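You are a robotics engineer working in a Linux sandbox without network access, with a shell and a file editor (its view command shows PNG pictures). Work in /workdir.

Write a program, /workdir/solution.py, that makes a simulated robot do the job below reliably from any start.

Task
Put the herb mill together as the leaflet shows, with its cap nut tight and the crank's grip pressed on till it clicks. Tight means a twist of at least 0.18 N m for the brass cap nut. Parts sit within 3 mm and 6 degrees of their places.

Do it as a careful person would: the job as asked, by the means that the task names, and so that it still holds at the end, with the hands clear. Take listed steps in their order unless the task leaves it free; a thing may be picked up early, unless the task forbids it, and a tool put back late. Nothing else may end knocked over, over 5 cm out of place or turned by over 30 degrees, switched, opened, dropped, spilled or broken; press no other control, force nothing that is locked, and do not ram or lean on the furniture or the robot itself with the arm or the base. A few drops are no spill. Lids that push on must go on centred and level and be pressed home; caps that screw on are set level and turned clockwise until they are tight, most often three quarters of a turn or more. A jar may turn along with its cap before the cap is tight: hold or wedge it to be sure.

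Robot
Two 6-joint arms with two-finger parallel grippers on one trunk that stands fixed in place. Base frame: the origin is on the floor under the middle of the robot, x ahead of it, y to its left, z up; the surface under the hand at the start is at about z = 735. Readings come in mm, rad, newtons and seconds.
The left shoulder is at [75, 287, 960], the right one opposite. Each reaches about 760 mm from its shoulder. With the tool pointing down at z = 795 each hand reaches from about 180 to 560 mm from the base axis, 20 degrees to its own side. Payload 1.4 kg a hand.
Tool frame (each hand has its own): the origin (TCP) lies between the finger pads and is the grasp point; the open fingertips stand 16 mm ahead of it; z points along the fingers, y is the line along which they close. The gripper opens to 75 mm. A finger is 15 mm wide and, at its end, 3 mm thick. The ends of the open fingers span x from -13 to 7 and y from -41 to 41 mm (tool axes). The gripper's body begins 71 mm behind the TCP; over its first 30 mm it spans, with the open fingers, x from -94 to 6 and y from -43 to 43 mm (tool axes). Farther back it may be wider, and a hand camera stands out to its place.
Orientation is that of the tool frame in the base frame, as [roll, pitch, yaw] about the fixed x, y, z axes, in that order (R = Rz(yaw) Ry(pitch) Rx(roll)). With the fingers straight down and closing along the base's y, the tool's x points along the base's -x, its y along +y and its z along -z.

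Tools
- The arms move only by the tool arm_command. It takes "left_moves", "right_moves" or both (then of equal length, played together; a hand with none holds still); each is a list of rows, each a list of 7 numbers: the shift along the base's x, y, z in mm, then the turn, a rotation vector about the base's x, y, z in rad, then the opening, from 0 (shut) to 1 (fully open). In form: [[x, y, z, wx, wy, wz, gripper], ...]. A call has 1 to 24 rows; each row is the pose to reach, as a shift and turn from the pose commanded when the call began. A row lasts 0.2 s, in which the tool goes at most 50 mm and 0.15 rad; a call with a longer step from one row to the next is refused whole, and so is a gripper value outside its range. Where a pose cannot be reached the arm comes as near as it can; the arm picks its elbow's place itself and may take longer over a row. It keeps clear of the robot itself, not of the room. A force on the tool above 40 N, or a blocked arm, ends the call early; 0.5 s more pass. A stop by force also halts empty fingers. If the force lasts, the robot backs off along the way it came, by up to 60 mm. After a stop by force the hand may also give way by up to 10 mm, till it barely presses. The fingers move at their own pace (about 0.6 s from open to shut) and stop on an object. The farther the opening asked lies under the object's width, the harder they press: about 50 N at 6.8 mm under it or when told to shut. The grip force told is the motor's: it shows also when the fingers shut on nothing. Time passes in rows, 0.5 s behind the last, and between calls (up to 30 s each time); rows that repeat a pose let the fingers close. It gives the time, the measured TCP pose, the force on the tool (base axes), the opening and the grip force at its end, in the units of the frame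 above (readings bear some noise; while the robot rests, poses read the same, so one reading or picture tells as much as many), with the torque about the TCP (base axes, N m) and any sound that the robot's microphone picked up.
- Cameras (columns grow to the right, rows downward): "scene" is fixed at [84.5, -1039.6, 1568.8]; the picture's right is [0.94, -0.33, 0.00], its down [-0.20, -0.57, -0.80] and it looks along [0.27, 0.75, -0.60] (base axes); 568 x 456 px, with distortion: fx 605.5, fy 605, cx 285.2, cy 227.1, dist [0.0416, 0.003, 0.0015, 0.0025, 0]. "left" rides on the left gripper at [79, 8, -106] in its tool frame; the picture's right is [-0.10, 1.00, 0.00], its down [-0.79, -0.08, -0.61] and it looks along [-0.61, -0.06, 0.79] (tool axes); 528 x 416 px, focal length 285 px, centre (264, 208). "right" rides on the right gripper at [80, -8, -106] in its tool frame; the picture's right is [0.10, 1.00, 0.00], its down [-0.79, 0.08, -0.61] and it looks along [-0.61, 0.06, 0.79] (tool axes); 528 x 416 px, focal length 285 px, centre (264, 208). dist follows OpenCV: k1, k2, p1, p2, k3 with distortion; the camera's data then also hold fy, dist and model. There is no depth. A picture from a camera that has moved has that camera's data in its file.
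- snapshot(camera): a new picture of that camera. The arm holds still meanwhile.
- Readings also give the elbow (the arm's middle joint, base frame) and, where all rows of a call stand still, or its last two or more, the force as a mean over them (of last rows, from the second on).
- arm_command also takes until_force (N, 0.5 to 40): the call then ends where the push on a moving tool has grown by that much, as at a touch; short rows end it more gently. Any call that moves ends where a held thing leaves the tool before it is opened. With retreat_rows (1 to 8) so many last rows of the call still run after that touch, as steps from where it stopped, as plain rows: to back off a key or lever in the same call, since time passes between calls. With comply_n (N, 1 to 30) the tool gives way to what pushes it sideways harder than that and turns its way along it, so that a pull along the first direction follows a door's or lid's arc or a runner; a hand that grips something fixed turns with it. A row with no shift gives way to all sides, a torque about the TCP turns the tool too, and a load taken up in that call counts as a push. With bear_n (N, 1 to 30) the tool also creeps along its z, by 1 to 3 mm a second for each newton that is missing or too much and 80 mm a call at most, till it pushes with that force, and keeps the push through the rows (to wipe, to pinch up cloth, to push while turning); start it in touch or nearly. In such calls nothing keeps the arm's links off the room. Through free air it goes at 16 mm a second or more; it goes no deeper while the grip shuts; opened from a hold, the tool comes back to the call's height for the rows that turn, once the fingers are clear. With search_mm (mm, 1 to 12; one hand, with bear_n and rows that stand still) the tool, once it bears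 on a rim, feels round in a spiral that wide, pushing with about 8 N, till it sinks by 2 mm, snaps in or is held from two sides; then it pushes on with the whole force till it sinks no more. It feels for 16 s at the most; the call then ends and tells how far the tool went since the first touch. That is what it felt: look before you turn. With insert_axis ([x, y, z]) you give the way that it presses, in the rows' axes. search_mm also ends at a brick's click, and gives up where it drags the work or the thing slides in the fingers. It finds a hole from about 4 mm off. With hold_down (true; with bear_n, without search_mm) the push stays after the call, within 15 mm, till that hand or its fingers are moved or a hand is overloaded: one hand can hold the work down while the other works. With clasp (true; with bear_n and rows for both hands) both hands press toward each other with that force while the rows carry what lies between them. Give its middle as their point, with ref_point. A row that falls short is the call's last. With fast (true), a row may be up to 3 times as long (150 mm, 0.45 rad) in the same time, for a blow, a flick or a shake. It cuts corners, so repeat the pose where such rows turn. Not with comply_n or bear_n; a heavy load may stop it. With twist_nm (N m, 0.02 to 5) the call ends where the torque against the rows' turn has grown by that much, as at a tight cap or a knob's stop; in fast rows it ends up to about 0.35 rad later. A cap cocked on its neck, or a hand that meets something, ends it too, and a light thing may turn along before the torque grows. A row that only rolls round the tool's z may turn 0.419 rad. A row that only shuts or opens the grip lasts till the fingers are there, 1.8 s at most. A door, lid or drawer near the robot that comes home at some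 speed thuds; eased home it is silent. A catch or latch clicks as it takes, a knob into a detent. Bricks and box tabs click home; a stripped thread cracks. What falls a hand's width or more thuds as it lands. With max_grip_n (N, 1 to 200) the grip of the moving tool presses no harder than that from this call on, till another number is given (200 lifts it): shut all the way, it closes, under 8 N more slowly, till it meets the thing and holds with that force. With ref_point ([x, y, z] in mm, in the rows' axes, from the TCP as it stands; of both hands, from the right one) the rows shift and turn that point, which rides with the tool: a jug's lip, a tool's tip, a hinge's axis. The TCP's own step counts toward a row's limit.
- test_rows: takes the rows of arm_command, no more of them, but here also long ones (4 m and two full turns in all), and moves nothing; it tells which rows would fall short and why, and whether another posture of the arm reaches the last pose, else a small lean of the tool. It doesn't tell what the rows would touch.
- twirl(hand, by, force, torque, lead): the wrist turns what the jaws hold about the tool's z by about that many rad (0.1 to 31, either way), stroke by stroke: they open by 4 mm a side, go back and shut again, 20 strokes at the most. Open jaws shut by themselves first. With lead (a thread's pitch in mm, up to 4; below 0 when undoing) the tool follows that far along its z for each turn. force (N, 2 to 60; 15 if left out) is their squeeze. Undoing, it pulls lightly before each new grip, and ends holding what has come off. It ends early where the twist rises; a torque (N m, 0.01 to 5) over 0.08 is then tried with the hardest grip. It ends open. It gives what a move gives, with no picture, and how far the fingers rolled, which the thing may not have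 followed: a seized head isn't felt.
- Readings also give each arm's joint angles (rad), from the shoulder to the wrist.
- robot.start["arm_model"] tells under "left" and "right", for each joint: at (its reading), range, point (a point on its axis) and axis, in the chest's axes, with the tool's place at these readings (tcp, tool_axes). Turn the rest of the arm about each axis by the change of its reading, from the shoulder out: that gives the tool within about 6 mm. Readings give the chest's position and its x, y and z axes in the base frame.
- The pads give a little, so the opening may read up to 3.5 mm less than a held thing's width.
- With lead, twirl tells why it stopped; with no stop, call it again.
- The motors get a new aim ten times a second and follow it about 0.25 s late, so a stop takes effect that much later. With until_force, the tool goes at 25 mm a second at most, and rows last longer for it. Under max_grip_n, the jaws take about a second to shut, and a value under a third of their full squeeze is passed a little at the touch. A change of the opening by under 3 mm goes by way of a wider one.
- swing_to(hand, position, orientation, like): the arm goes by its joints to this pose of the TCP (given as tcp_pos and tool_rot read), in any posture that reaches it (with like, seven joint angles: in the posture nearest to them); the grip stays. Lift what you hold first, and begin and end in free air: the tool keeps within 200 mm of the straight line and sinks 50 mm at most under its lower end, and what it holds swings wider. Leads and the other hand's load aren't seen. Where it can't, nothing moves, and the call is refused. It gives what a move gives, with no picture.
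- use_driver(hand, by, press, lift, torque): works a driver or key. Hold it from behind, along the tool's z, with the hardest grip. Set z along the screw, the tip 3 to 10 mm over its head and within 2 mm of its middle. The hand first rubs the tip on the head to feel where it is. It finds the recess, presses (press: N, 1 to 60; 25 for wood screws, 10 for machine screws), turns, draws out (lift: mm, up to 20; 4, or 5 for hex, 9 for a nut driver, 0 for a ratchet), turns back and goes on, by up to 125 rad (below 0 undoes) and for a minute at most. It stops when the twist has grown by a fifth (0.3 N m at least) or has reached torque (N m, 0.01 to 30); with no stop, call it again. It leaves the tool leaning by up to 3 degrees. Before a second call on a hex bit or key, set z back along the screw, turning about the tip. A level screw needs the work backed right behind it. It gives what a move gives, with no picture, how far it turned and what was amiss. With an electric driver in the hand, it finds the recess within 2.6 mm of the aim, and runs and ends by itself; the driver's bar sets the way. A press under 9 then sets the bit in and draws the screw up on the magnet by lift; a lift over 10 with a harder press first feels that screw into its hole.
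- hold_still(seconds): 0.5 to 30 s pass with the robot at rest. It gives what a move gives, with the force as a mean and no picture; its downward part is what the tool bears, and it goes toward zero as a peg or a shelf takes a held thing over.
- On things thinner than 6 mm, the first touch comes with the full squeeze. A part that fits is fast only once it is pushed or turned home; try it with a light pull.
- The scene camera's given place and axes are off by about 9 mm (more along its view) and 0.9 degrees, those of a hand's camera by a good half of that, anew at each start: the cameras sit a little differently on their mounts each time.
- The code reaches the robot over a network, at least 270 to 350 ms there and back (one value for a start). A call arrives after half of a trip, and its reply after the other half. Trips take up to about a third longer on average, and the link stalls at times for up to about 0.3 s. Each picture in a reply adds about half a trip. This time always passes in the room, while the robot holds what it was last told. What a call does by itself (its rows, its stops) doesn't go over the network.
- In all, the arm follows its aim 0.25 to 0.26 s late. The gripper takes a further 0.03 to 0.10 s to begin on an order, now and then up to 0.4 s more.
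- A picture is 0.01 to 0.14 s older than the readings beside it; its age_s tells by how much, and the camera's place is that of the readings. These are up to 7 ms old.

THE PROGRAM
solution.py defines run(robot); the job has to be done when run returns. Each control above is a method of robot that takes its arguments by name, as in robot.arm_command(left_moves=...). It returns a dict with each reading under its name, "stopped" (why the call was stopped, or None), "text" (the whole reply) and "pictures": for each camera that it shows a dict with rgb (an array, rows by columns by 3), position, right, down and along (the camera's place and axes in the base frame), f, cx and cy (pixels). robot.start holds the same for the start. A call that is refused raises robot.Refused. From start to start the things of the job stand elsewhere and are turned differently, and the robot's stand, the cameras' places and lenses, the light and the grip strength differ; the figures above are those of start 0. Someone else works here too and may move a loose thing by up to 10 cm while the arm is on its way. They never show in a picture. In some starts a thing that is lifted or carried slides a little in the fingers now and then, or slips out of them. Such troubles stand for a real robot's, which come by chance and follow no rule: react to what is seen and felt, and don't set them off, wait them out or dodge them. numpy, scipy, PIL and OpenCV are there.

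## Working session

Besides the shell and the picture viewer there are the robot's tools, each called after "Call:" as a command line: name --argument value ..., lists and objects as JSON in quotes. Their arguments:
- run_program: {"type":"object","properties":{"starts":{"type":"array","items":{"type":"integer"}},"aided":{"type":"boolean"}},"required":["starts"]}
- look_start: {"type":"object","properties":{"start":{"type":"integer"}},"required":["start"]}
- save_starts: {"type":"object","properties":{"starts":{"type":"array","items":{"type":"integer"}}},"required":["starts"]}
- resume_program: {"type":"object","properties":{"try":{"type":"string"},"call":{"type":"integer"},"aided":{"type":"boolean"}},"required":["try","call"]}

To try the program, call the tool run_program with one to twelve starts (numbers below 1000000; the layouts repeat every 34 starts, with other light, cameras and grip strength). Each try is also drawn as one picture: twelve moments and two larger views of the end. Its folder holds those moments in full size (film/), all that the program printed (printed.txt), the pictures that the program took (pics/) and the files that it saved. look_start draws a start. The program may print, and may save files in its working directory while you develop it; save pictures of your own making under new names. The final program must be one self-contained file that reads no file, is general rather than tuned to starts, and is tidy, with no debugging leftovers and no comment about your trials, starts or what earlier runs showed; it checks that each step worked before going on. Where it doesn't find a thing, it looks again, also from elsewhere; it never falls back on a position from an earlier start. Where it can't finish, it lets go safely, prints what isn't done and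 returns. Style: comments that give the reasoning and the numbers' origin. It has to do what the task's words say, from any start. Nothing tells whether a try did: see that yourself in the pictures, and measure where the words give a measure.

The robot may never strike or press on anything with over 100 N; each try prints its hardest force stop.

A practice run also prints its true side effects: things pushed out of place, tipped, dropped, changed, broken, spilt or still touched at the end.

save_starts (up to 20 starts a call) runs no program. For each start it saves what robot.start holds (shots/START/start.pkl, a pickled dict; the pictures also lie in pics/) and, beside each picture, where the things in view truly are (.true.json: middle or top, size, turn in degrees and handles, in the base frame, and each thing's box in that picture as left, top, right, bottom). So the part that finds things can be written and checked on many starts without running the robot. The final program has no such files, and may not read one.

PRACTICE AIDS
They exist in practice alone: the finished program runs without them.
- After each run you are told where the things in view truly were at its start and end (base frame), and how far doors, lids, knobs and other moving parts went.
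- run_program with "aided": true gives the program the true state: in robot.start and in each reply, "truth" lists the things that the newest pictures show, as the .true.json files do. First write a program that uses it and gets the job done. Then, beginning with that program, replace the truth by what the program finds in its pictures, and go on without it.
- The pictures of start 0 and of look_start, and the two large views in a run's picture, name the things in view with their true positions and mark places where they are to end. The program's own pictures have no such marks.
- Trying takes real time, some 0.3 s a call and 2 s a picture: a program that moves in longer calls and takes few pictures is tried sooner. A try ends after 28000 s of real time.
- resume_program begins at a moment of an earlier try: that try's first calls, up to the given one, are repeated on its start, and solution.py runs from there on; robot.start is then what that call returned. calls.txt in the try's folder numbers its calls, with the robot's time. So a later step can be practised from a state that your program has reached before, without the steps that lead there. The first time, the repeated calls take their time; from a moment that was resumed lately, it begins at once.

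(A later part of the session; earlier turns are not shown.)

```bash
cd /workdir; cat src/f_calib.py src/g_room.py src/h_plan.py
```

```text
# ---------------------------------------------------------------------------
# Calibration. The readings are off by a few degrees and the cameras sit loosely. Both errors
# stay the same within a start, so they follow from seeing the same things from several poses.
# ---------------------------------------------------------------------------

ERROR_SIZES = np.radians([1.0, 1.3, 1.4, 2.2, 1.4, 1.8, 0.001, 0.3, 0.4, 0.8, 0.001, 0.001])     # offsets, sags


class Thing:
    """A part at one place, with the pictures that show it there."""

    def __init__(self, part, T, known=spread(200, 8, 10, 60)):
        self.part, self.pose, self.sightings = part, T, []
        self.guess, self.known = T, known       # unless told otherwise: on the table, the board or its edge

    @property
    def middle(self):
        return apply(self.pose, self.part.middle)

    def saw(self, fit):
        """Keeps a fit, in the camera's axes. The arm model leaves the camera's place open by
        0.6 mm and 0.15 degrees, which is added to the fit's own doubt."""
        back = inv(fit.view.camera)
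        axes = np.kron(np.eye(2), back[:3, :3])
        local = back @ fit.pose
        doubt = axes @ np.linalg.inv(fit.weight + spread(100, 100, 60, 60)) @ axes.T
        lever = np.eye(6)
        lever[:3, 3:] = np.cross(local[:3, 3], np.eye(3))
        shake = lever @ np.linalg.inv(spread(0.6, 0.6, 0.15, 0.15)) @ lever.T
        self.sightings.append(SimpleNamespace(
            arm=fit.view.arm, motor=fit.view.motor, local=local, lean=doubt @ axes @ fit.pull,
            scale=np.linalg.cholesky(np.linalg.inv(doubt + shake)).T))


def find_mount(view):
    """Places the camera on its hand by the open fingers' outline. It may sit 15 mm from where
    it is said to be, but is turned by only half a degree."""
    arm, shape = view.arm, finger_edges(view.arm.opening)
    view.hulls = []
    sight = unit(view.tool[:3, 3] - view.eye)
    tries = sorted((view.slide(shape, shifted(view.tool, sight * far), 40) for far in np.arange(-16, 16.1, 1.5)),
                   key=lambda found: -found[0])
    fit = max((view.fit(shape, T, spread(8, 8, 0.3, 0.3), (4, 3, 3, 2, 2, 1.5, 1.5)) for _, T in tries[:3]),
              key=lambda fit: fit.share)
    del view.hulls
    if fit.share > 0.6:
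        arm.mount = arm.mount_seen = inv(fit.pose) @ view.camera
        view.update()
    return fit.share > 0.6


def adjust(arms, things, rounds=3):
    """Finds the joint errors, camera mounts and poses of things that agree best with all
    sightings (Gauss-Newton; a sighting that disagrees with the rest counts less)."""
    things = [thing for thing in things if thing.sightings]
    seen = [(k, s) for k, thing in enumerate(things) for s in thing.sightings]
    which, side = np.array([k for k, _ in seen]), np.array([arms.index(s.arm) for _, s in seen])
    motor, local, lean, scale = (np.array([getattr(s, key) for _, s in seen]) for key in ("motor", "local", "lean", "scale"))
    bases, rows = np.array([arm.base for arm in arms])[side], np.arange(len(seen))

    def misfit(step):
        """The sightings' residuals if all arms (18 numbers) and all things (6) take this step."""
        errors = np.array([arm.errors for arm in arms])[side] + step[:12]
        mounts = np.array([pose(step[12:15], rodrigues(step[15:18])) @ arm.mount for arm in arms])[side]
        poses = nudged(np.array([thing.pose for thing in things]), step[18:])[which]
        cameras = forward(bases, true_joints(motor, errors)) @ mounts
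        return (scale @ (gap(inv(cameras) @ poses, local) - lean)[..., None])[..., 0]

    for _ in range(rounds):
        residual = misfit(np.zeros(24))
        slopes = np.stack([(misfit(1e-5 * step) - residual) / 1e-5 for step in np.eye(24)], -1)
        J = np.zeros((len(seen), 6, 36 + 6 * len(things)))
        for k in range(24):
            J[rows, :, 18 * side + k if k < 18 else 18 + 6 * which + k] = slopes[..., k]
        trust = 1 / np.sqrt(1 + (residual ** 2).sum(1) / max(20, 3 * np.median((residual ** 2).sum(1))))
        J, residual = (J * trust[:, None, None]).reshape(6 * len(seen), -1), (residual * trust[:, None]).ravel()
        # The fingers fix the mount about the TCP.
        known = [np.r_[ERROR_SIZES ** -2.0, spread(0.5, 0.5, 0.4, 0.4).diagonal()] for arm in arms]
        known += [thing.known.diagonal() for thing in things]
        back = [np.r_[USUAL_ERRORS - arm.errors, gap(arm.mount_seen @ inv(arm.mount), np.eye(4))] for arm in arms]
        back += [gap(thing.guess, thing.pose) for thing in things]
        known, back = np.concatenate(known), np.concatenate(back)
        step = np.linalg.solve(J.T @ J + np.diag(known), known * back - J.T @ residual)
        for arm, own in zip(arms, step[:36].reshape(2, 18)):
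            arm.errors = arm.errors + own[:12]
            arm.mount = pose(own[12:15], rodrigues(own[15:])) @ arm.mount
        for thing, own in zip(things, step[36:].reshape(-1, 6)):
            thing.pose = nudged(thing.pose, own)
    return norm(misfit(np.zeros(24)))


# ---------------------------------------------------------------------------
# The room: what stands where, and how the arms get past it.
# ---------------------------------------------------------------------------

@cache
def hand_spheres(opening):
    """Spheres (x, y, z, radius) in the tool frame that cover a hand. The fingertips are bare
    points; farther back the radius adds room for what isn't known exactly."""
    spheres = []
    for piece, step, radius in zip(finger_pieces(opening), (5, 7, 12) * 2, (0, 2, 5) * 2):
        for a, b in ((0, 2), (1, 3)):
            for left, right in span(piece[[a, b]], piece[[a + 4, b + 4]], step * 1.4):
                spheres += [(*point, radius) for point in span(left, right, step)]
    spheres += [(x, y, -78, 14) for x in span(-88, 0, 15) for y in span(-40, 40, 15)]
    spheres += [(-44, 0, z, 52) for z in (-115, -145)] + [(*point, 16) for point in span((0, 0, -115), (80, 0, -115), 20)]
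    return np.array(spheres + [(86, 0, -112, 30)])


def arm_spheres(arm, joints, opening=None, load=None):
    """Centres and radii of spheres that cover an arm, its hand and a load (points in the tool frame)."""
    shoulder, elbow, forearm, wrist, tool = links(arm.base, joints)
    hand = hand_spheres(round(arm.opening if opening is None else opening))
    if load is not None:
        hand = np.vstack([hand, np.c_[load, np.zeros(len(load))]])
    centres = [apply(shoulder, span((0, 0, 130), (0, 0, UPPER_ARM), 70)), apply(elbow, span((-60, 0, 0), (-60, 0, 245), 50)),
               apply(wrist, [(0, 0, 0), (-60, 0, 0)]), apply(tool, hand[:, :3])]
    return np.concatenate(centres, -2), np.r_[np.full(11, 50.0), hand[:, 3]]


def load_of(arm):
    """Points all over the held part, in the tool frame. Under a heavy one the arm sags unevenly."""
    if arm.held:
        points = thinned(arm.held.skin, arm.held.radius / 5)
        return apply(arm.hold, np.vstack([points, points - arm.load * UP]) if arm.load else points)


class Room:
    def __init__(self, arms):
        self.arms, self.things = arms, {}
        self.reserved = None        # where the mill is to stand

    def ground(self, points):
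        """The height of the table or board under points."""
        if BOARD not in self.things:
            return np.full(points.shape[:-1], BOARD_TOP)
        x, y, _ = np.moveaxis(apply(inv(self.things[BOARD].pose), points), -1, 0)
        return TABLE + np.max([height * ((x > x0) & (x < x1) & (y > y0) & (y < y1)) for x0, x1, y0, y1, height in BOARD_BLOCKS], 0)

    def rested(self, part, T):
        """The pose in which a part comes to rest when it is let down from T: it tips for as
        long as its weight sinks."""
        centre, turn = apply(T, part.balance), T[:3, :3]
        ways = np.vstack([np.zeros(3), turned(2, np.arange(0, 360, 30))[:, :3, 0]])
        for step in np.radians([3] * 25 + [1] * 3 + [0.3] * 3):
            turns = rodrigues(step * ways) @ turn
            skin = centre + (part.skin - part.balance) @ np.swapaxes(turns, 1, 2)
            lift = (self.ground(skin) - skin[..., 2]).max(1)
            turn = turns[(lift + 0.05 * step * ways.any(1)).argmin()]
        return pose(centre + lift.min() * UP, turn) @ pose(-part.balance)

    def height(self, part, T):
        """How far a part is above the ground."""
        skin = apply(T, part.skin)
        return (skin[:, 2] - self.ground(skin)).min()

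    def is_flat(self, part, T):
        """Is the ground level under a part and 4 mm around it?"""
        skin = apply(T, part.skin)[:, None] + 4 * turned(2, [0, 90, 180, 270])[:, :3, 0]
        return np.ptp(self.ground(skin)) < 1

    def distance(self, points, parts, reach):
        """From points to the nearest of these parts, or `reach` if that is less."""
        flat = points.reshape(-1, 3)
        nearest = np.full(len(flat), float(reach))
        for part in parts:
            local = apply(inv(self.things[part].pose), flat)
            near = ((local > part.shape.cloud.min(0) - reach) & (local < part.shape.cloud.max(0) + reach)).all(1)
            if near.any():
                nearest[near] = np.minimum(nearest[near], part.shape.distance(local[near]))
        return nearest.reshape(points.shape[:-1])

    def fixed_distance(self, points):
        """From points to the robot's stand and arm columns, and to the wall on its left."""
        x, y, z = np.moveaxis(points, -1, 0)
        stand = norm(points - np.clip(points, *STAND))
        column = norm(np.stack([x - 60, np.abs(y) - 300, np.maximum(z - 950, 0)], -1)) - 50
        wall = (self.things[BOARD].pose[1, 3] + 595 if BOARD in self.things else 470) - y
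        return np.minimum(np.minimum(stand, column), wall)

    def clearance(self, arm, joints, opening=None, load=None, snug=(), skip=(), other=None):
        """The least room around an arm, for each of a stack of joint angles. Toward the ground and
        the `snug` parts, whose places the camera will tell exactly, each mm counts as 4."""
        centres, radii = arm_spheres(arm, joints, opening, load)
        parts = [part for part in self.things if part not in skip]
        exact = np.minimum(centres[..., 2] - TABLE, self.distance(centres, [p for p in parts if p in snug or p is BOARD], 80))
        rough = np.minimum(self.fixed_distance(centres), self.distance(centres, [p for p in parts if p not in snug and p is not BOARD], 80))
        room = np.minimum(4 * (exact - radii), rough - radii - 2).min(-1)
        partner = self.arms[arm is self.arms[0]]
        others = arm_spheres(partner, partner.joints if other is None else other, load=load_of(partner))
        return np.minimum(room, apart((centres, radii), others))

    def route(self, arm, goal, skip=()):
        """Joint angles that lead to the goal: straight there, or else first up, then over, then down."""
        start, best = arm.joints, (-np.inf, None)
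        ends = np.array([start, goal])
        heights = forward(arm.base, ends)[:, 2, 3]
        wanted = min(15, self.clearance(arm, ends, load=load_of(arm), skip=skip).min() - 1)
        for level in [0, *(heights.max() + np.array([0, 20, 45, 75, 110, 150, 200]))]:
            rises = [[raised(arm, end, rise) for rise in span(0, max(0, level - height), 30)] for end, height in zip(ends, heights)]
            knots = np.array(rises[0] + rises[1][::-1])
            if np.isnan(knots).any():
                continue
            path = np.vstack([span(a, b, 0.04) for a, b in zip(knots, knots[1:])])
            room = self.clearance(arm, path, load=load_of(arm), skip=skip)
            tips = forward(arm.base, path)[:, :3, 3]
            aside = np.minimum(norm(tips[:, :2] - tips[0, :2]), norm(tips[:, :2] - tips[-1, :2]))
            spare = (room - np.minimum(15, wanted + aside / 3)).min()
            if spare >= 0:
                return knots[1:]
            best = max(best, (room.min(), knots[1:]), key=lambda found: found[0])
        if best[0] < min(0, wanted):
            raise Trouble("there is no free way for the arm")
        return best[1]


def apart(first, second):
    """The room between one arm's spheres, in any number of postures, and the other's, less 8 mm.
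    Of the small spheres every eighth will do."""
    (a, ra), (b, rb) = [(centres[..., few, :], radii[few]) for centres, radii in (first, second)
                        for few in [(radii > 15) | (np.arange(len(radii)) % 8 == 0)]]
    rooms = [(cdist(some, b) - rb).min(1) - ra for some in a.reshape(-1, *a.shape[-2:])]
    return np.reshape(rooms, a.shape[:-1]).min(-1) - 8


def raised(arm, joints, rise):
    """Joint angles for the tool that much higher; where it can't, it leans outward."""
    T = shifted(forward(arm.base, joints), rise * UP)
    side = np.cross(unit((T[:3, 3] - arm.base) * [1, 1, 0]), UP)
    leans = np.radians(np.arange(0, 61, 4))[:, None]
    found = inverse(arm.base, nudged(T, np.c_[0 * leans * side, leans * side]))
    good = (arm.slack(found) > min(0.05, arm.slack(joints) - 0.01)) & (np.abs(found - joints).max(1) < 1.5)
    return found[good.argmax()] if good.any() else np.full(6, np.nan)


# ---------------------------------------------------------------------------
# Planning: which arm holds a part in which way, and where it changes its hold if no
# single hold suits both ends.
# ---------------------------------------------------------------------------

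def way_out(tool):
    """Upward, within the plane of the fingers."""
    closing = tool[..., :3, 1]
    return unit(UP - closing * closing[..., 2:])


def park_of(arm):
    return inverse(arm.base, tool_at((200, 1.03 * arm.base[1], 1000)))


def open_for(grip):
    return min(75.0, grip.width + 16)


def pose_costs(room, arm, stations, opening, snug=(), load=None):
    """How awkward it is for an arm to pass through tool poses (one stack for each station on
    the way); infinite where it can't. Near a joint's end or another thing it costs more."""
    joints = inverse(arm.base, np.array(stations))
    slack = arm.slack(joints).min(0)
    cost = np.full(slack.shape, np.inf)
    good = slack > 0.07
    if good.any():
        parked = park_of(room.arms[arm is room.arms[0]])
        free = np.min([room.clearance(arm, each[good], opening, load, snug, other=parked) for each in joints], 0)
        cost[good] = np.where(free > 0, 12 * np.maximum(0.3 - slack[good], 0) + 0.3 * np.maximum(12 - free, 0), np.inf)
    return cost


SMALL = 25      # a part under this radius is hidden from a watcher who faces the back of a finger


def hold_costs(room, part, T, rise, picking, snug=()):
    """The cost of each hold [arm, spin, grip] on a part at pose T, with the hand coming down
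    from `rise` above. To pick, it also needs a look from farther back."""
    thing = room.things[part]
    kept, thing.pose = thing.pose, T
    tools = T @ part.spins[:, None] @ np.array([grip.tool for grip in part.grips])
    openings = np.array([open_for(grip) for grip in part.grips])
    costs = np.zeros((2,) + tools.shape[:2])
    for k, arm in enumerate(room.arms):
        for opening in set(openings):
            some = tools[:, openings == opening]
            stations = [some, shifted(some, rise * way_out(some))] + [some @ at(z=-70)] * picking
            costs[k][:, openings == opening] = pose_costs(room, arm, stations, opening, (part, *snug))
        if picking:
            sight = np.linspace(apply(tools, arm.mount[:3, 3]), apply(T, part.balance), 14)[2:-1]
            others = [other for other in room.things if other not in (part, BOARD)]
            costs[k] += 4 * (np.minimum(room.fixed_distance(sight), room.distance(sight, others, 10)).min(0) < 6)
        elif part.radius < SMALL:
            costs[k] += 3 * (tools[..., :3, 1] @ unit((T[:3, 3] - room.arms[1 - k].base) * [1, 1, 0])) ** 2
    thing.pose = kept
    return costs + [grip.cost for grip in part.grips]


def overlap(part, T=np.eye(4)):
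    """How far the hand rises till its fingers are clear of a part."""
    return np.ptp(apply(T, part.shape.cloud)[:, 2]) * 0.6 + 12


def free_spots(room, part, count=5):
    """Level places with room around them, spread over the board, the handiest first."""
    board = room.things[BOARD].pose
    size = min(part.radius, 85)
    spots = apply(board, [(x, y, 9) for x in span(size - 140, 140 - size, 15) for y in span(-330, 330, 20)])
    others = [other for other in room.things if other not in (part, BOARD)]
    free = np.min([room.distance(spots + UP * z, others, 150) for z in (2, 25, 110)], 0) - size
    fittings = apply(board, [(-27, 313, 9), (-72, -243, 9), (-72, -301, 9)])
    free = np.minimum(np.minimum(free, norm(spots[:, None] - fittings).min(1) - size - 15), spots[:, 0] - size - 175)
    if room.reserved is not None and part is not MILL:
        free = np.minimum(free, norm(spots - room.reserved[:3, 3]) - size - 110)
    cost = np.where(free > 8, np.abs(spots[:, 0] - 330) + 0.4 * np.abs(spots[:, 1]) + 4 * np.maximum(50 - free, 0), np.inf)
    found = []
    while len(found) < count and np.isfinite(cost.min()):
        found.append(spots[cost.argmin()])
        cost[norm(spots - found[-1]) < 100] = np.inf
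    return found


def stops_for(room, part):
    """Poses in which a part may be set down on its way: upright, or lying as it lies now."""
    now = pose(turn=room.things[part].pose[:3, :3])
    turns = [turned(2, yaw) for yaw in range(0, 360 // len(part.spins), 30)]
    if tilt_of(now) > 60:
        turns += [turned(2, yaw) @ now for yaw in range(0, 360, 30)]
    return [room.rested(part, pose(spot) @ turn @ pose(-part.middle)) for spot in free_spots(room, part) for turn in turns]


HOP = 7.0       # setting a part down once more costs as much as a very awkward hold


def plan_hop(room, part, goals, rise, snug=(), allowed=True, shun=0.0):
    """The first hop of the cheapest way to bring a part to one of the goal poses. shun: further
    costs of the holds, for those that have failed."""
    now = room.things[part].pose
    start = hold_costs(room, part, now, overlap(part, now), True) + shun
    ends = [(T, np.where(allowed, hold_costs(room, part, T, rise, False, snug), np.inf)) for T in goals]
    value = [0.0] * len(ends)
    if min((start.min(1) + cost.min(1)).min() for _, cost in ends) > HOP:
        ends += [(T, hold_costs(room, part, T, overlap(part, T), True)) for T in stops_for(room, part)]
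        best = np.array([cost.min(1) for _, cost in ends])
        value = np.where(np.arange(len(ends)) < len(goals), 0, np.inf)
        for _ in range(4):
            onward = (best + value[:, None, None]).min(0)
            value = np.minimum(value, (best + onward).min((1, 2)) + HOP)
    totals = np.array([start.min(1) + cost.min(1) + rest for (_, cost), rest in zip(ends, value)])
    if not np.isfinite(totals.min()):
        raise Trouble(f"no hand can take the {part.name} from where it lies to where it belongs")
    end, side, k = np.unravel_index(totals.argmin(), totals.shape)
    T, cost = ends[end]
    first, last = part.spins[start[side, :, k].argmin()], part.spins[cost[side, :, k].argmin()]
    grip = part.grips[k]
    return SimpleNamespace(arm=room.arms[side], grip=grip, grasp=first @ grip.tool, to=T @ last @ inv(first),
                           final=end < len(goals), cost=totals.min(), choice=(side, start[side, :, k].argmin(), k))
```

```bash
cd /workdir; cat src/i_hands.py src/m_job.py
```

```text
# ---------------------------------------------------------------------------
# Handling: looking, picking and setting down.
# ---------------------------------------------------------------------------

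def lever(source, to):
    """Turns a nudge about one pose's origin into the same nudge about another's."""
    out = np.eye(6)
    out[:3, 3:] = np.cross(to[:3, 3] - source[:3, 3], np.eye(3))
    return out


def hold_known(arm, doubt):
    """A held part can slide along the pads by `doubt` mm and swivel about the line between them,
    but hardly move otherwise."""
    axes = np.kron(np.eye(2), arm.tool[:3, :3].T) @ lever(arm.tool @ arm.hold, arm.tool @ pose(PADS))
    return axes.T @ np.diag(np.r_[doubt, 0.5, doubt, np.radians([1, 1.5 * doubt, 1 + doubt])] ** -2.0) @ axes


def loosen(fit, part):
    """Half hidden by the fingers, a part's distance and tilt come out wrong by up to 3 mm and 2
    degrees, and alike each time. This doubt is added to the fit's own."""
    middle = fit.pose @ pose(part.middle)
    sight = unit(middle[:3, 3] - fit.view.eye)
    doubt = np.linalg.inv(spread(0.1, 0.1, 2, 2))
    doubt[:3, :3] += 3 ** 2 * np.outer(sight, sight)
    share = np.linalg.inv(np.eye(6) + fit.weight @ lever(middle, fit.pose) @ doubt @ lever(middle, fit.pose).T)
    fit.weight, fit.pull = share @ fit.weight, share @ fit.pull
    return fit


class Hands:
    def __init__(self, robot):
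        self.robot = robot
        self.arms = [Arm(robot, hand) for hand in BASES]
        self.room = Room(self.arms)
        self.things = self.room.things
        self.mounted = []
        self.shunned = {}       # per part, further costs of the holds that have been tried

    def look(self, arm):
        return View(arm, self.robot.snapshot(camera=arm.hand)["pictures"][arm.hand])

    def go(self, arm, joints, skip=()):
        """Takes an arm through free air to these joint angles, with the other one out of its way."""
        if np.isnan(joints).any():
            raise Trouble("a pose is out of reach")
        if arm.adrift:
            arm.resync()
        if not arm.follow(self.room.route(arm, joints, (arm.held, *skip)), 30 if arm.held else 42):
            raise Trouble("the arm was stopped on its way")

    def park(self, arm):
        if norm(arm.joints - park_of(arm)) > 0.15:
            self.go(arm, park_of(arm))

    def match(self, view, part, T, known, reach=0, depths=(0,), beside=None, expected=None):
        """Fits a part in a picture, near the pose T, with all other things as possible blockers."""
        view.blockers = [(other.shape, thing.pose) for other, thing in self.things.items()
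                         if other not in (part, BOARD) and (beside is None or other in beside)]
        fit = view.seek(part.shape, T, known, reach, depths, expected)
        note("match", view, part, T, fit)
        return fit

    def relocate(self, arm, part, reach, doubt):
        """Measures a loose part anew, from where the hand is. Its height is known best from
        the ground it lies on, and so is its tilt where that ground is flat."""
        thing, view = self.things[part], self.look(arm)
        flat = self.room.is_flat(part, thing.pose) and self.room.height(part, thing.pose) < 12
        expected = self.room.rested(part, thing.pose) if flat else pose(thing.pose[:3, 3] * [1, 1, 0] + thing.guess[2, 3] * UP, thing.guess[:3, :3])
        known = spread(max(doubt, 4), 2.5, 0.7 if flat else 6, 8 if len(part.spins) < 24 or tilt_of(expected) > 60 else 0.5)
        fit = self.match(view, part, thing.pose, known, reach, np.linspace(-doubt, doubt, 5), expected=expected)
        if fit.share < 0.45:
            raise Trouble(f"the {part.name} is not where it was")
        thing.pose = fit.pose

    def in_hand(self, arm, first=False):
        """Measures how the part sits between the fingers. Later pictures would only repeat the
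        first one's errors, so they count only where the outline fits clearly better elsewhere."""
        view, part = self.look(arm), arm.held
        T, known = view.tool @ arm.anchor, hold_known(arm, 0.8)
        slid = self.match(view, part, T, hold_known(arm, 5), 14, beside=self.mounted)
        fit = self.match(view, part, T, known, beside=self.mounted)
        if slid.share > max(0.6, fit.share + 0.15):
            say("SLID", gap(slid.pose, T) * D6, fit.share, slid.share, true_miss(part))
            fit, known, first = slid, hold_known(arm, 5), True
        if first and fit.share > 0.5:
            loosen(fit, part)
            T = nudged(T, np.linalg.solve(fit.weight + known, fit.weight @ gap(fit.pose, T) + fit.pull))
            arm.hold = arm.anchor = nudged(np.eye(4), gap(inv(view.tool) @ T, np.eye(4)))
        self.things[part].pose = arm.tool @ arm.hold
        return fit

    def pick(self, part, hop):
        """Takes hold of a part and lifts it. Gives False if the plan no longer suits its pose."""
        arm, thing = hop.arm, self.things[part]
        self.park(self.arms[arm is self.arms[0]])
        arm.grip, planned = 1.0, thing.pose @ hop.grasp
        self.go(arm, inverse(arm.base, planned @ at(z=-70)))
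        self.relocate(arm, part, 40, 12)
        tool = thing.pose @ hop.grasp
        say("found off by", gap(tool, planned) * D6)
        if norm(gap(tool, planned)[:2]) > 14 or norm(gap(tool, planned)[3:]) > np.radians(12):
            return False
        arm.grip = open_for(hop.grip) / 75
        arm.line(shifted(tool, overlap(part, thing.pose) * way_out(tool)))
        self.relocate(arm, part, 12, 2)
        tool = thing.pose @ hop.grasp
        arm.poise(tool, PADS, 8)
        self.relocate(arm, part, 8, 1)
        arm.touch_down(thing.pose @ hop.grasp, PADS)
        self.relocate(arm, part, 8, 1)
        off = gap(thing.pose @ hop.grasp, arm.tool) * D6
        arm.set_grip(0, max_grip_n=200)
        if not hop.grip.width - 5 < arm.opening < hop.grip.width + 3:
            raise Trouble(f"the fingers missed the {part.name}")
        # The fingers bring the part to their middle.
        hold = inv(arm.tool) @ thing.pose
        arm.held, arm.width, arm.load, arm.clicked = part, arm.opening, part.weight, False
        arm.hold = arm.anchor = before = shifted(hold, -apply(hold @ hop.grasp, PADS) * [0, 1, 0])
        arm.line(shifted(arm.tool, (25 + part.weight) * UP), 6 if arm.load else 10, free=not arm.load)
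        fit = self.in_hand(arm, first=True)
        say("picked", off, arm.opening, fit.share, gap(arm.hold, before)[:3])
        return True

    def let_go(self, arm, rise):
        part = arm.held
        self.things[part].pose = arm.tool @ arm.hold
        arm.load = 0.0
        arm.ease()
        arm.set_grip(min(75, arm.opening + 12))
        arm.held = None
        arm.line(shifted(arm.tool, rise * way_out(arm.tool)), 10, free=False)

    def set_down(self, arm, T):
        part = arm.held
        self.go(arm, inverse(arm.base, shifted(T, (25 + part.weight) * UP) @ inv(arm.hold)))
        self.in_hand(arm)
        arm.line(shifted(T, (12 + part.weight) * UP) @ inv(arm.hold), 6)
        arm.line(shifted(T, -7 * UP) @ inv(arm.hold), 3, free=False)
        self.let_go(arm, overlap(part, T))
        self.things[part] = Thing(part, self.room.rested(part, self.things[part].pose))

    def put_aside(self, arm):
        """Sets the held part down on the handiest free place."""
        part = arm.held
        stops = np.array([T @ spin for T in stops_for(self.room, part) for spin in part.spins[::2]])
        tools = stops @ inv(arm.hold)
        kept = self.things.pop(part)
        cost = pose_costs(self.room, arm, [tools, shifted(tools, 35 * UP)], min(75, arm.opening + 12))
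        self.things[part] = kept
        if np.isinf(cost.min()):
            raise Trouble(f"there is no free place for the {part.name}")
        self.set_down(arm, stops[(cost + norm(gap(tools, arm.tool)[:, 3:])).argmin()])

    def fetch(self, part, goals, rise, allowed=True):
        """Takes a part in a hold that suits one of the goal poses, setting it down on the way
        as often as that needs. Gives the arm and that pose."""
        for _ in range(6):
            self.find(part)
            shun = self.shunned.setdefault(part, np.zeros((2, len(part.spins), len(part.grips))))
            hop = plan_hop(self.room, part, goals, rise, self.mounted, allowed, shun)
            # Should this hold fail, the next try will be from another side.
            side, spin, k = hop.choice
            shun[side] += 1.5 * np.exp(-norm(gap(part.spins[:, None] @ np.array([grip.tool for grip in part.grips]),
                                                 hop.grasp)[..., 3:]) ** 2 / 0.3)
            say("==", part.name, hop.arm.hand, "lean", hop.grip.lean, "final", hop.final, hop.cost, hop.to[:3, 3])
            if not self.pick(part, hop):
                continue
            shun[:] = 0
            off = gap(hop.arm.hold @ hop.grasp @ pose(PADS), pose(PADS))
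            if hop.final and norm(off[:3]) < 4 and norm(off[3:]) < np.radians(6):
                return hop.arm, hop.to
            self.put_aside(hop.arm) if hop.final else self.set_down(hop.arm, hop.to)
        raise Trouble(f"the {part.name} does not sit well in the fingers")


# ---------------------------------------------------------------------------
# The job.
# ---------------------------------------------------------------------------

class Job(Fitter):
    def crowd(self, T):
        """The loose parts within 30 mm of the mill's base if it stood at T."""
        return [part for part in PARTS if part not in self.mounted
                and np.abs(apply(inv(T) @ self.things[part].pose, part.shape.cloud)[:, :2]).max(1).min() < 100]

    def choose_station(self):
        """Where the mill is put together. Within 395 mm of its base the left hand can turn the nut
        with its fingers down; from 530 mm off, the right one can reach the crank lengthwise. Turned
        by -135 degrees, the mill has its opening toward the left hand, and its crank toward the right."""
        x, y, yaw = np.array(list(itertools.product(range(350, 461, 10), range(60, 241, 10), (-150, -135, -120)))).T
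        places = at(x, y, BOARD_TOP, yaw)
        near, far = (norm((places[:, :3, 3] - base)[:, :2]) for base in BASES.values())
        base = np.array(list(itertools.product(span(-85, 85, 8), span(-85, 85, 8), [0])))
        lane = np.array(list(itertools.product(span(-50, 50, 8), span(-200, -80, 8), [0])))
        level = self.room.ground(apply(places, 0.6 * base)).min(1) == BOARD_TOP
        level &= self.room.ground(apply(places, np.vstack([base, lane]))).max(1) == BOARD_TOP
        cost = np.abs(near - 370) / 15 + np.maximum(near - 395, 0) + np.abs(far - 560) / 20 + np.maximum(530 - far, 0) / 3
        return places[np.where(level, cost + np.abs(yaw + 135) / 15 + [3 * len(self.crowd(T)) for T in places], np.inf).argmin()]

    def move(self, part, goals):
        self.set_down(*self.fetch(part, goals, overlap(part)))

    def place_mill(self):
        station = self.room.reserved = self.choose_station()
        say("station", station[:3, 3], [p.name for p in self.crowd(station)])
        for part in self.crowd(station):
            self.persist(part, lambda: self.move(part, stops_for(self.room, part)))
        self.persist(MILL, lambda: self.move(MILL, [station]))
        arm = self.arms[0]
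        self.park(self.arms[1])
        arm.grip = 1.0
        self.go(arm, inverse(arm.base, tool_at(station[:3, 3] + 170 * UP, heading(station[:3, 3] - arm.base))))
        self.relocate(arm, MILL, 45, 15)
        say("mill", self.things[MILL].pose[:3, 3], yaw_of(self.things[MILL].pose), TAP.truth["mill body"])
        self.mounted = [MILL]

    def withdraw(self, arm):
        """Gets a hand clear after a mishap. A part that it still holds is put on the board, unless it
        is on its guide: pulled up, the nut or the grip would take the whole shaft along."""
        if arm.adrift:
            arm.resync()
        part = arm.held
        if part:
            self.things[part].pose = arm.tool @ arm.hold
        if part and arm.opening < arm.width / 2 + 0.5:
            arm.held, arm.load = None, 0.0
        if arm.held in STEPS and STEPS[part].parent in self.mounted and norm(self.miss_of(part)[:2]) < 40 + part.radius:
            height = self.height_of(arm)
            if part in (NUT, GRIP, BOX) and height < STEPS[part].gate + 4:
                self.let_go(arm, overlap(part))
            else:
                arm.line(shifted(arm.tool, max(1, STEPS[part].hover - height) * UP), 5, free=False)
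        if arm.held:
            self.put_aside(arm)
        elif norm(arm.joints - park_of(arm)) > 0.15:
            arm.set_grip(min(75, max(arm.opening + 10, 36)))
            back = inverse(arm.base, arm.tool @ at(z=-40)) if arm.tool[2, 2] > -0.55 else raised(arm, arm.joints, 25)
            if not np.isnan(back).any():
                arm.follow(back, 8, free=False)

    def persist(self, part, action):
        """Runs a step, and after a mishap clears up and runs it again, unless the part
        turns out to be in its place after all."""
        for _ in range(5):
            try:
                return action()
            except Trouble as mishap:
                say("TROUBLE", mishap)
                trouble = mishap
            for arm in self.arms:
                try:
                    self.withdraw(arm)
                except Slip:
                    self.withdraw(arm)
            if part and not self.recheck(part):
                self.lost(part)
            elif part:
                return
        raise trouble

    def recheck(self, part):
        """Looks from other places whether a part that was last seen at its seat is in it."""
        if part is MILL or STEPS[part].parent not in self.mounted or norm(self.miss_of(part)[:2]) > 40:
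            return False
        self.mounted += [part] * (part not in self.mounted)
        if self.sits(self.overlook(), part) > 2.8:
            self.mounted.remove(part)
        return part in self.mounted
```

```bash
cd /workdir; cat src/j_stack.py
```

```text
# ---------------------------------------------------------------------------
# The stack on the mill. One camera can't tell a part that is higher from one that is nearer,
# so the idle hand watches from the side.
# ---------------------------------------------------------------------------

def step(parent, play, tilt, gate, hover, offset=(0, 0)):
    """parent: what guides a part; play and tilt: how loosely (mm, degrees). Heights of the part's
    underside in the mill: where it meets its guide, and where it is brought to."""
    return SimpleNamespace(parent=parent, play=play, tilt=tilt, gate=gate, hover=hover, offset=offset)


STEPS = {SCREEN: step(MILL, 0.3, 0.5, 83.6, 98), RING: step(MILL, 0.3, 0.5, 73.6, 95),
         CONE: step(MILL, 0.4, 1.2, 83.6, 102), HOPPER: step(RING, 0.5, 0.7, 91.2, 195),
         LID: step(CONE, 0.25, 1.0, 161.6, 196), SPACER: step(CONE, 0.35, 1.5, 161.6, 196),
         CRANK: step(CONE, 0.7, 2.5, 168.6, 196), NUT: step(CONE, 0.4, 1.5, 182.6, 197),
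         GRIP: step(CRANK, 0.5, 2.0, 187, 202, (PIN, 0)), BOX: step(MILL, 0.8, 1.0, 11, 32, (0, -49.6))}
RING_TOP = RING.seat + 30.4     # the cone has this mouth to pass before it meets its post
THREAD, PITCH = 6.3, 1.0        # how far the nut screws down, and how far in a turn


class Stack(Hands):
    def __init__(self, robot):
        super().__init__(robot)
        self.unscrewed = THREAD     # how far the nut still has to go

    def floor_of(self, part):
        return part.seat + self.unscrewed * (part is NUT)

    def place_of(self, part, yaw=None, height=None):
        """Where a part sits on its guide, or is on its way there; `yaw` counts from the guide's.
        Let go, the crank droops by 15 degrees over the shaft's shoulder; the nut's last 3 mm level it."""
        how = STEPS[part]
        guide = self.things[how.parent].pose
        yaw = yaw_of(inv(guide) @ self.things[part].pose) if yaw is None else yaw
        T = guide @ at(*how.offset, (self.floor_of(part) if height is None else height) - how.parent.seat, yaw)
        if part is CRANK and height is None and CRANK in self.mounted:
            return T @ at(10) @ turned(1, min(15, 4.5 * self.unscrewed)) @ at(-10)
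        return T

    def miss_of(self, part):
        """How a part lies against its place, in the place's axes (mm, degrees)."""
        return gap(inv(self.place_of(part)) @ self.things[part].pose, np.eye(4)) * np.r_[1, 1, 1, np.degrees([1, 1, 1])]

    def move_stack(self, T):
        by = gap(T @ inv(self.things[MILL].pose), np.eye(4))
        for part in self.mounted:
            self.things[part].pose = nudged(np.eye(4), by) @ self.things[part].pose

    def stack_view(self, arm, moves, unsure=None):
        """A picture in which the stack has been found. Either the stack is moved to where this camera
        sees it, or the camera to where the stack is."""
        view, mill = self.look(arm), self.things[MILL].pose
        for each in self.arms:
            if each.held:
                self.things[each.held].pose = each.tool @ each.hold
        view.add_hand(self.arms[arm is self.arms[0]])
        view.blockers = [(thing.part.shape, thing.pose) for thing in self.things.values()
                         if thing.part is unsure or thing.part not in (*self.mounted, BOARD)]
        stack = Group([(part.shape, inv(mill) @ self.things[part].pose) for part in self.mounted if part is not unsure])
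        fit = view.seek(stack, mill, spread(6, 6, 1.2, 2), 30, (-8, 0, 8))
        if fit.share < 0.36 or fit.length < 150:
            say("stack not seen", arm.hand, fit.share, fit.length)
        elif moves:
            self.move_stack(fit.pose)
        else:
            by = mill @ inv(fit.pose)
            view.camera, view.tool = by @ view.camera, by @ view.tool
        return view

    def measure(self, arms, unsure=None):
        """Refines the poses of the mill, the parts on it and the part in the first arm's hand from a
        picture of each arm, by least squares. The second camera's own place is left open; an
        `unsure` part is left out. Gives the pictures."""
        worker, held = arms[0], arms[0].held
        parts = [part for part in self.mounted if part is not unsure] + [held] * bool(held)
        terms, sightings, views, shares = [], [], [], {}

        def add(weight, offset, pull=np.zeros(6), robust=False, **blocks):
            rows = np.zeros((6, 6 * len(parts) + 6))
            for index, block in blocks.values():
                rows[:, 6 * index:6 * index + 6] += block
            terms.append((rows, weight, weight @ offset - pull, offset, robust))

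        for arm in arms:
            views.append(self.stack_view(arm, arm is worker, unsure))
            for part in parts[:-1] if held and arm is worker else parts:
                T = self.things[part].pose
                if part is held:
                    fit = self.match(views[-1], part, T, spread(2.5, 2.5, 2, 3), 5)
                else:
                    fit = self.match(views[-1], part, T, spread(1.2, 1.0, 0.5 if part is MILL else 1 + STEPS[part].tilt, 2), 4)
                if fit.length > (200 if part is MILL else 2.5 * min(part.radius, 40)):
                    shares[part] = max(shares.get(part, 0), fit.share)
                    if fit.share > 0.6:
                        sightings.append((part, fit, arm is not worker))
        self.shares = {p.name[-4:]: int(100 * s) for p, s in shares.items() if p in (MILL, CONE, CRANK, held) or s < 0.5}

        for part, fit, aside in sightings:
            T = self.things[part].pose
            add(fit.weight * min(1, (fit.share - 0.45) / 0.3), gap(T, fit.pose), fit.pull, True, own=(parts.index(part), np.eye(6)),
                camera=(len(parts), aside * lever(self.things[MILL].pose, T)))
        add(spread(3, 3, 1, 1), np.zeros(6), own=(len(parts), np.eye(6)))
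        for k, part in enumerate(parts):
            T = self.things[part].pose
            if part is MILL:
                add(spread(3, 3, 1, 1), np.zeros(6), own=(k, np.eye(6)))
            elif part is held:
                add(hold_known(worker, 1.5), gap(T, worker.tool @ worker.anchor), own=(k, np.eye(6)))
            else:
                how = STEPS[part]
                add(spread(how.play, 0.3 + how.tilt / 4, how.tilt, 5), gap(T, self.place_of(part)), own=(k, np.eye(6)),
                    guide=(parts.index(how.parent), -lever(self.things[how.parent].pose, T)))
        change = np.zeros(6 * len(parts) + 6)
        for _ in range(6):
            trust = [1 / (1 + robust * (rows @ change + offset) @ weight @ (rows @ change + offset) / 12)
                     for rows, weight, _, offset, robust in terms]
            change = -np.linalg.solve(sum(t * rows.T @ weight @ rows for t, (rows, weight, *_) in zip(trust, terms)),
                                      sum(t * rows.T @ pull for t, (rows, _, pull, *_) in zip(trust, terms)))
        for part, own in zip(parts, change.reshape(-1, 6)):
            self.things[part].pose = nudged(self.things[part].pose, own)
        if held:
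            worker.hold = nudged(np.eye(4), gap(inv(worker.tool) @ self.things[held].pose, np.eye(4)))
            worker.anchor = nudged(worker.anchor, 0.3 * gap(worker.hold, worker.anchor))
        return views

    def watch(self, worker, target, postures):
        """Brings the idle hand to where it sees a point from the side, clear of the working
        arm in these postures. Gives the arms whose cameras are of use."""
        arm = self.arms[worker is self.arms[0]]
        turn, dip, far = np.array(list(itertools.product(range(-75, 76, 15), (15, 25, 35, 45), (240, 270, 310, 360)))).T
        yaw = heading(target - arm.base) + turn
        tools = tool_at([0, 0, 0], yaw, 60 - dip)
        sight = (turned(2, yaw) @ turned(1, dip))[:, :3, 0]
        joints = inverse(arm.base, shifted(tools, target - far[:, None] * sight - apply(tools, arm.mount[:3, 3])))
        poor = worker.tool[:3, 1] if worker.held and worker.held.radius < SMALL else worker.tool[:3, :3] @ worker.mount[:3, 2]
        cost = far / 60 + np.abs(dip - 25) / 15 + 5 * np.cos(np.radians(yaw - heading(poor))) ** 2
        cost[arm.slack(joints) < 0.12] = np.inf
        arm.grip = 1.0
        for k in np.argsort(cost)[:np.isfinite(cost).sum()]:
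            # The robot keeps its arms up to 50 mm farther apart than the spheres do.
            if all(self.room.clearance(arm, joints[k], 75, other=posture) > 12
                   and apart(arm_spheres(arm, joints[k], 75), arm_spheres(worker, posture)) > 60 for posture in postures):
                try:
                    self.go(arm, joints[k])
                    return [worker, arm]
                except Trouble:
                    if arm.adrift:
                        self.park(arm)
        return [worker]

    def height_of(self, arm):
        """Of the held part's underside, in the mill."""
        return (inv(self.place_of(arm.held, 0, 0)) @ arm.tool @ arm.hold)[2, 3]

    def approach(self, arm, goal):
        """Brings the held part over its guide, and the other hand to watch. goal: the part's pose
        at a height. Gives the arms whose cameras are of use."""
        part, how = arm.held, STEPS[arm.held]
        self.go(arm, inverse(arm.base, goal(how.hover) @ inv(arm.hold)))
        self.in_hand(arm)
        lowest = inverse(arm.base, goal(part.seat) @ inv(arm.hold))
        arms = self.watch(arm, goal(how.gate + 10)[:3, 3], [arm.joints, lowest])
        self.measure(arms)
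        return arms

    def line_up(self, arms, goal, gate, within=0.6, nose=np.zeros(3)):
        """Sets the wrist so that the shoulder's arc will lead the held part's nose through the gate."""
        arm, astray, above = arms[0], np.inf, 0
        for count in range(5):
            point, target = apply(arm.hold, nose), apply(goal(gate), nose)
            if count < 3 and (astray > 4 or above > 15):
                arm.poise(goal(gate) @ inv(arm.hold), point, 6)
            else:
                if above < 2.5:
                    arm.dip(point, target[2] + 6)
                arm.take_aim(point, target)
            self.measure(arms)
            point, target = apply(arm.hold, nose), apply(goal(gate), nose)
            joints, rates = arm.steered(point, target)
            astray, above = norm((joints - arm.joints)[3:5] * rates[3:5]), apply(arm.tool, point)[2] - target[2]
            say("aim", self.miss_of(arm.held)[:5], astray, self.shares, true_miss(arm.held))
            if astray < within:
                break
        else:
            arm.take_aim(point, target)
        return point, target

    def press(self, arm, goal, floor):
        """Lowers the held part till it comes to rest. It goes in steps of 13 mm, so that the soft
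        arm presses with under 10 N where it hangs."""
        height = np.inf
        while self.height_of(arm) < height - 4 and not arm.clicked:
            height = self.height_of(arm)
            arm.line(goal(max(height - 13, floor - 7)) @ inv(arm.hold), 3, free=False)

    def feel_key(self, arm, goal):
        """Turns a part that rests on its lugs or its square a little each way till it drops in.
        Steps of 7 degrees can't skip the 9 degrees of play."""
        seat = arm.held.seat
        for turn in (7, -7, 14, -14):
            height = self.height_of(arm)
            arm.line(goal(seat - 3) @ turned(2, turn) @ inv(arm.hold), 2.5, free=False)
            say("key", turn, height - seat, self.height_of(arm) - seat, true_miss(arm.held))
            if self.height_of(arm) < max(height - 2.5, seat + 2.5):
                arm.hold, arm.anchor = arm.hold @ turned(2, -turn), arm.anchor @ turned(2, -turn)
                return self.press(arm, goal, seat)

    def thread(self, arms, goal):
        """Lowers the held part to where it comes to rest. Where it hangs, it is lifted and aimed
        anew; if it hangs there again, it is aimed a little to each side in turn."""
        arm = arms[0]
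        part, how = arm.held, STEPS[arm.held]
        floor, gate, aside = self.floor_of(part), how.gate, np.zeros(3)
        if how.hover - gate > 25:
            arm.line(goal(gate + 16) @ inv(arm.hold), 5)
        for count in range(8):
            if count:
                # A nut that has taken to its thread would lift the shaft, so it is lifted least.
                arm.line(goal(max(gate, self.height_of(arm)) + (4 if part is NUT else 8)) @ inv(arm.hold), 4, free=False)
                self.in_hand(arm)
            if part is CONE and self.height_of(arm) > RING_TOP - 3:
                self.line_up(arms, goal, RING_TOP, 1.2)
                arm.line(goal(gate + 3) @ inv(arm.hold), 3, free=False)
            point, target = self.line_up(arms, lambda height: shifted(goal(height), aside), gate)
            arm.dip(point, target[2] - 5, free=False)
            self.press(arm, goal, floor)
            self.measure(arms)
            say("pressed", self.miss_of(part), arm.force, self.shares, true_miss(part))
            if part in (RING, CRANK) and 4 < self.height_of(arm) - floor < 9.5:
                self.feel_key(arm, goal)
                self.measure(arms)
            over = self.height_of(arm) - floor
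            if (part is GRIP and arm.clicked) or (-8 < over < (2.5 if part is NUT else 3.5) and norm(self.miss_of(part)[:2]) < 4.5):
                return
            # On the shaft it would drag the shaft along with each new aim.
            gate = how.gate if how.parent in (CONE, CRANK) else np.clip(floor + over, floor + 3, how.gate)
            aside = apply(turned(2, 137 * count), (1.5 * (count > 0), 0, 0))
        raise Trouble(f"the {part.name} does not go down to its seat")

    def sits(self, arms, part):
        """How far short of its place a part is: its outline is tried at each 3 mm along its way in.
        Infinite if it fits nowhere."""
        views, how = self.measure(arms, part), STEPS[part]
        place, way = self.place_of(part), (0, -1, 0) if part is BOX else UP
        best = (0.5, np.inf, place)
        for short in range(0, 16, 3):
            T = place @ pose(short * np.array(way))
            fits = [self.match(view, part, T, spread(how.play + 0.7, 1, how.tilt + 0.7, 5), 3) for view in views]
            share = sum(fit.share * fit.length for fit in fits) / (sum(fit.length for fit in fits) + 10) + 0.08 * (short == 0)
            clearest = max(fits, key=lambda fit: fit.share * fit.length).pose
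            best = max(best, (share, apply(inv(place), clearest[:3, 3]) @ way, clearest), key=lambda found: found[0])
        self.things[part].pose = best[2]
        say("sits?", part.name, best[0], best[1], self.miss_of(part), true_miss(part))
        return best[1]

    def bring(self, part):
        """Fetches a part. Gives the arm, and the part's pose over its seat at a height."""
        how = STEPS[part]
        seats = np.array([grip.seats for grip in part.grips])
        arm, T = self.fetch(part, [self.place_of(part, 0)], how.hover - self.floor_of(part), seats)
        yaw = yaw_of(inv(self.things[how.parent].pose) @ T)
        return arm, lambda height: self.place_of(part, yaw, height)

    def leave(self, arms):
        part = arms[0].held
        self.let_go(arms[0], overlap(part))
        self.mounted.append(part)
        if self.sits(arms, part) > 2.8:
            raise Trouble(f"the {part.name} does not sit in its place")

    def overlook(self):
        """Brings the left hand over the stack, and the right one to its side."""
        arm, place = self.arms[0], self.things[MILL].pose[:3, 3]
        top = max(apply(self.things[part].pose, part.shape.cloud)[:, 2].max() for part in self.mounted)
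        self.park(self.arms[1])
        arm.grip = 1.0
        self.go(arm, inverse(arm.base, tool_at((*place[:2], max(top + 40, 915)), heading(place - arm.base), 10)))
        return self.watch(arm, place + 0.7 * (top - place[2]) * UP, [arm.joints])

    def put_on(self, part):
        arm, goal = self.bring(part)
        arms = self.approach(arm, goal)
        self.thread(arms, goal)
        self.leave(arms)
```

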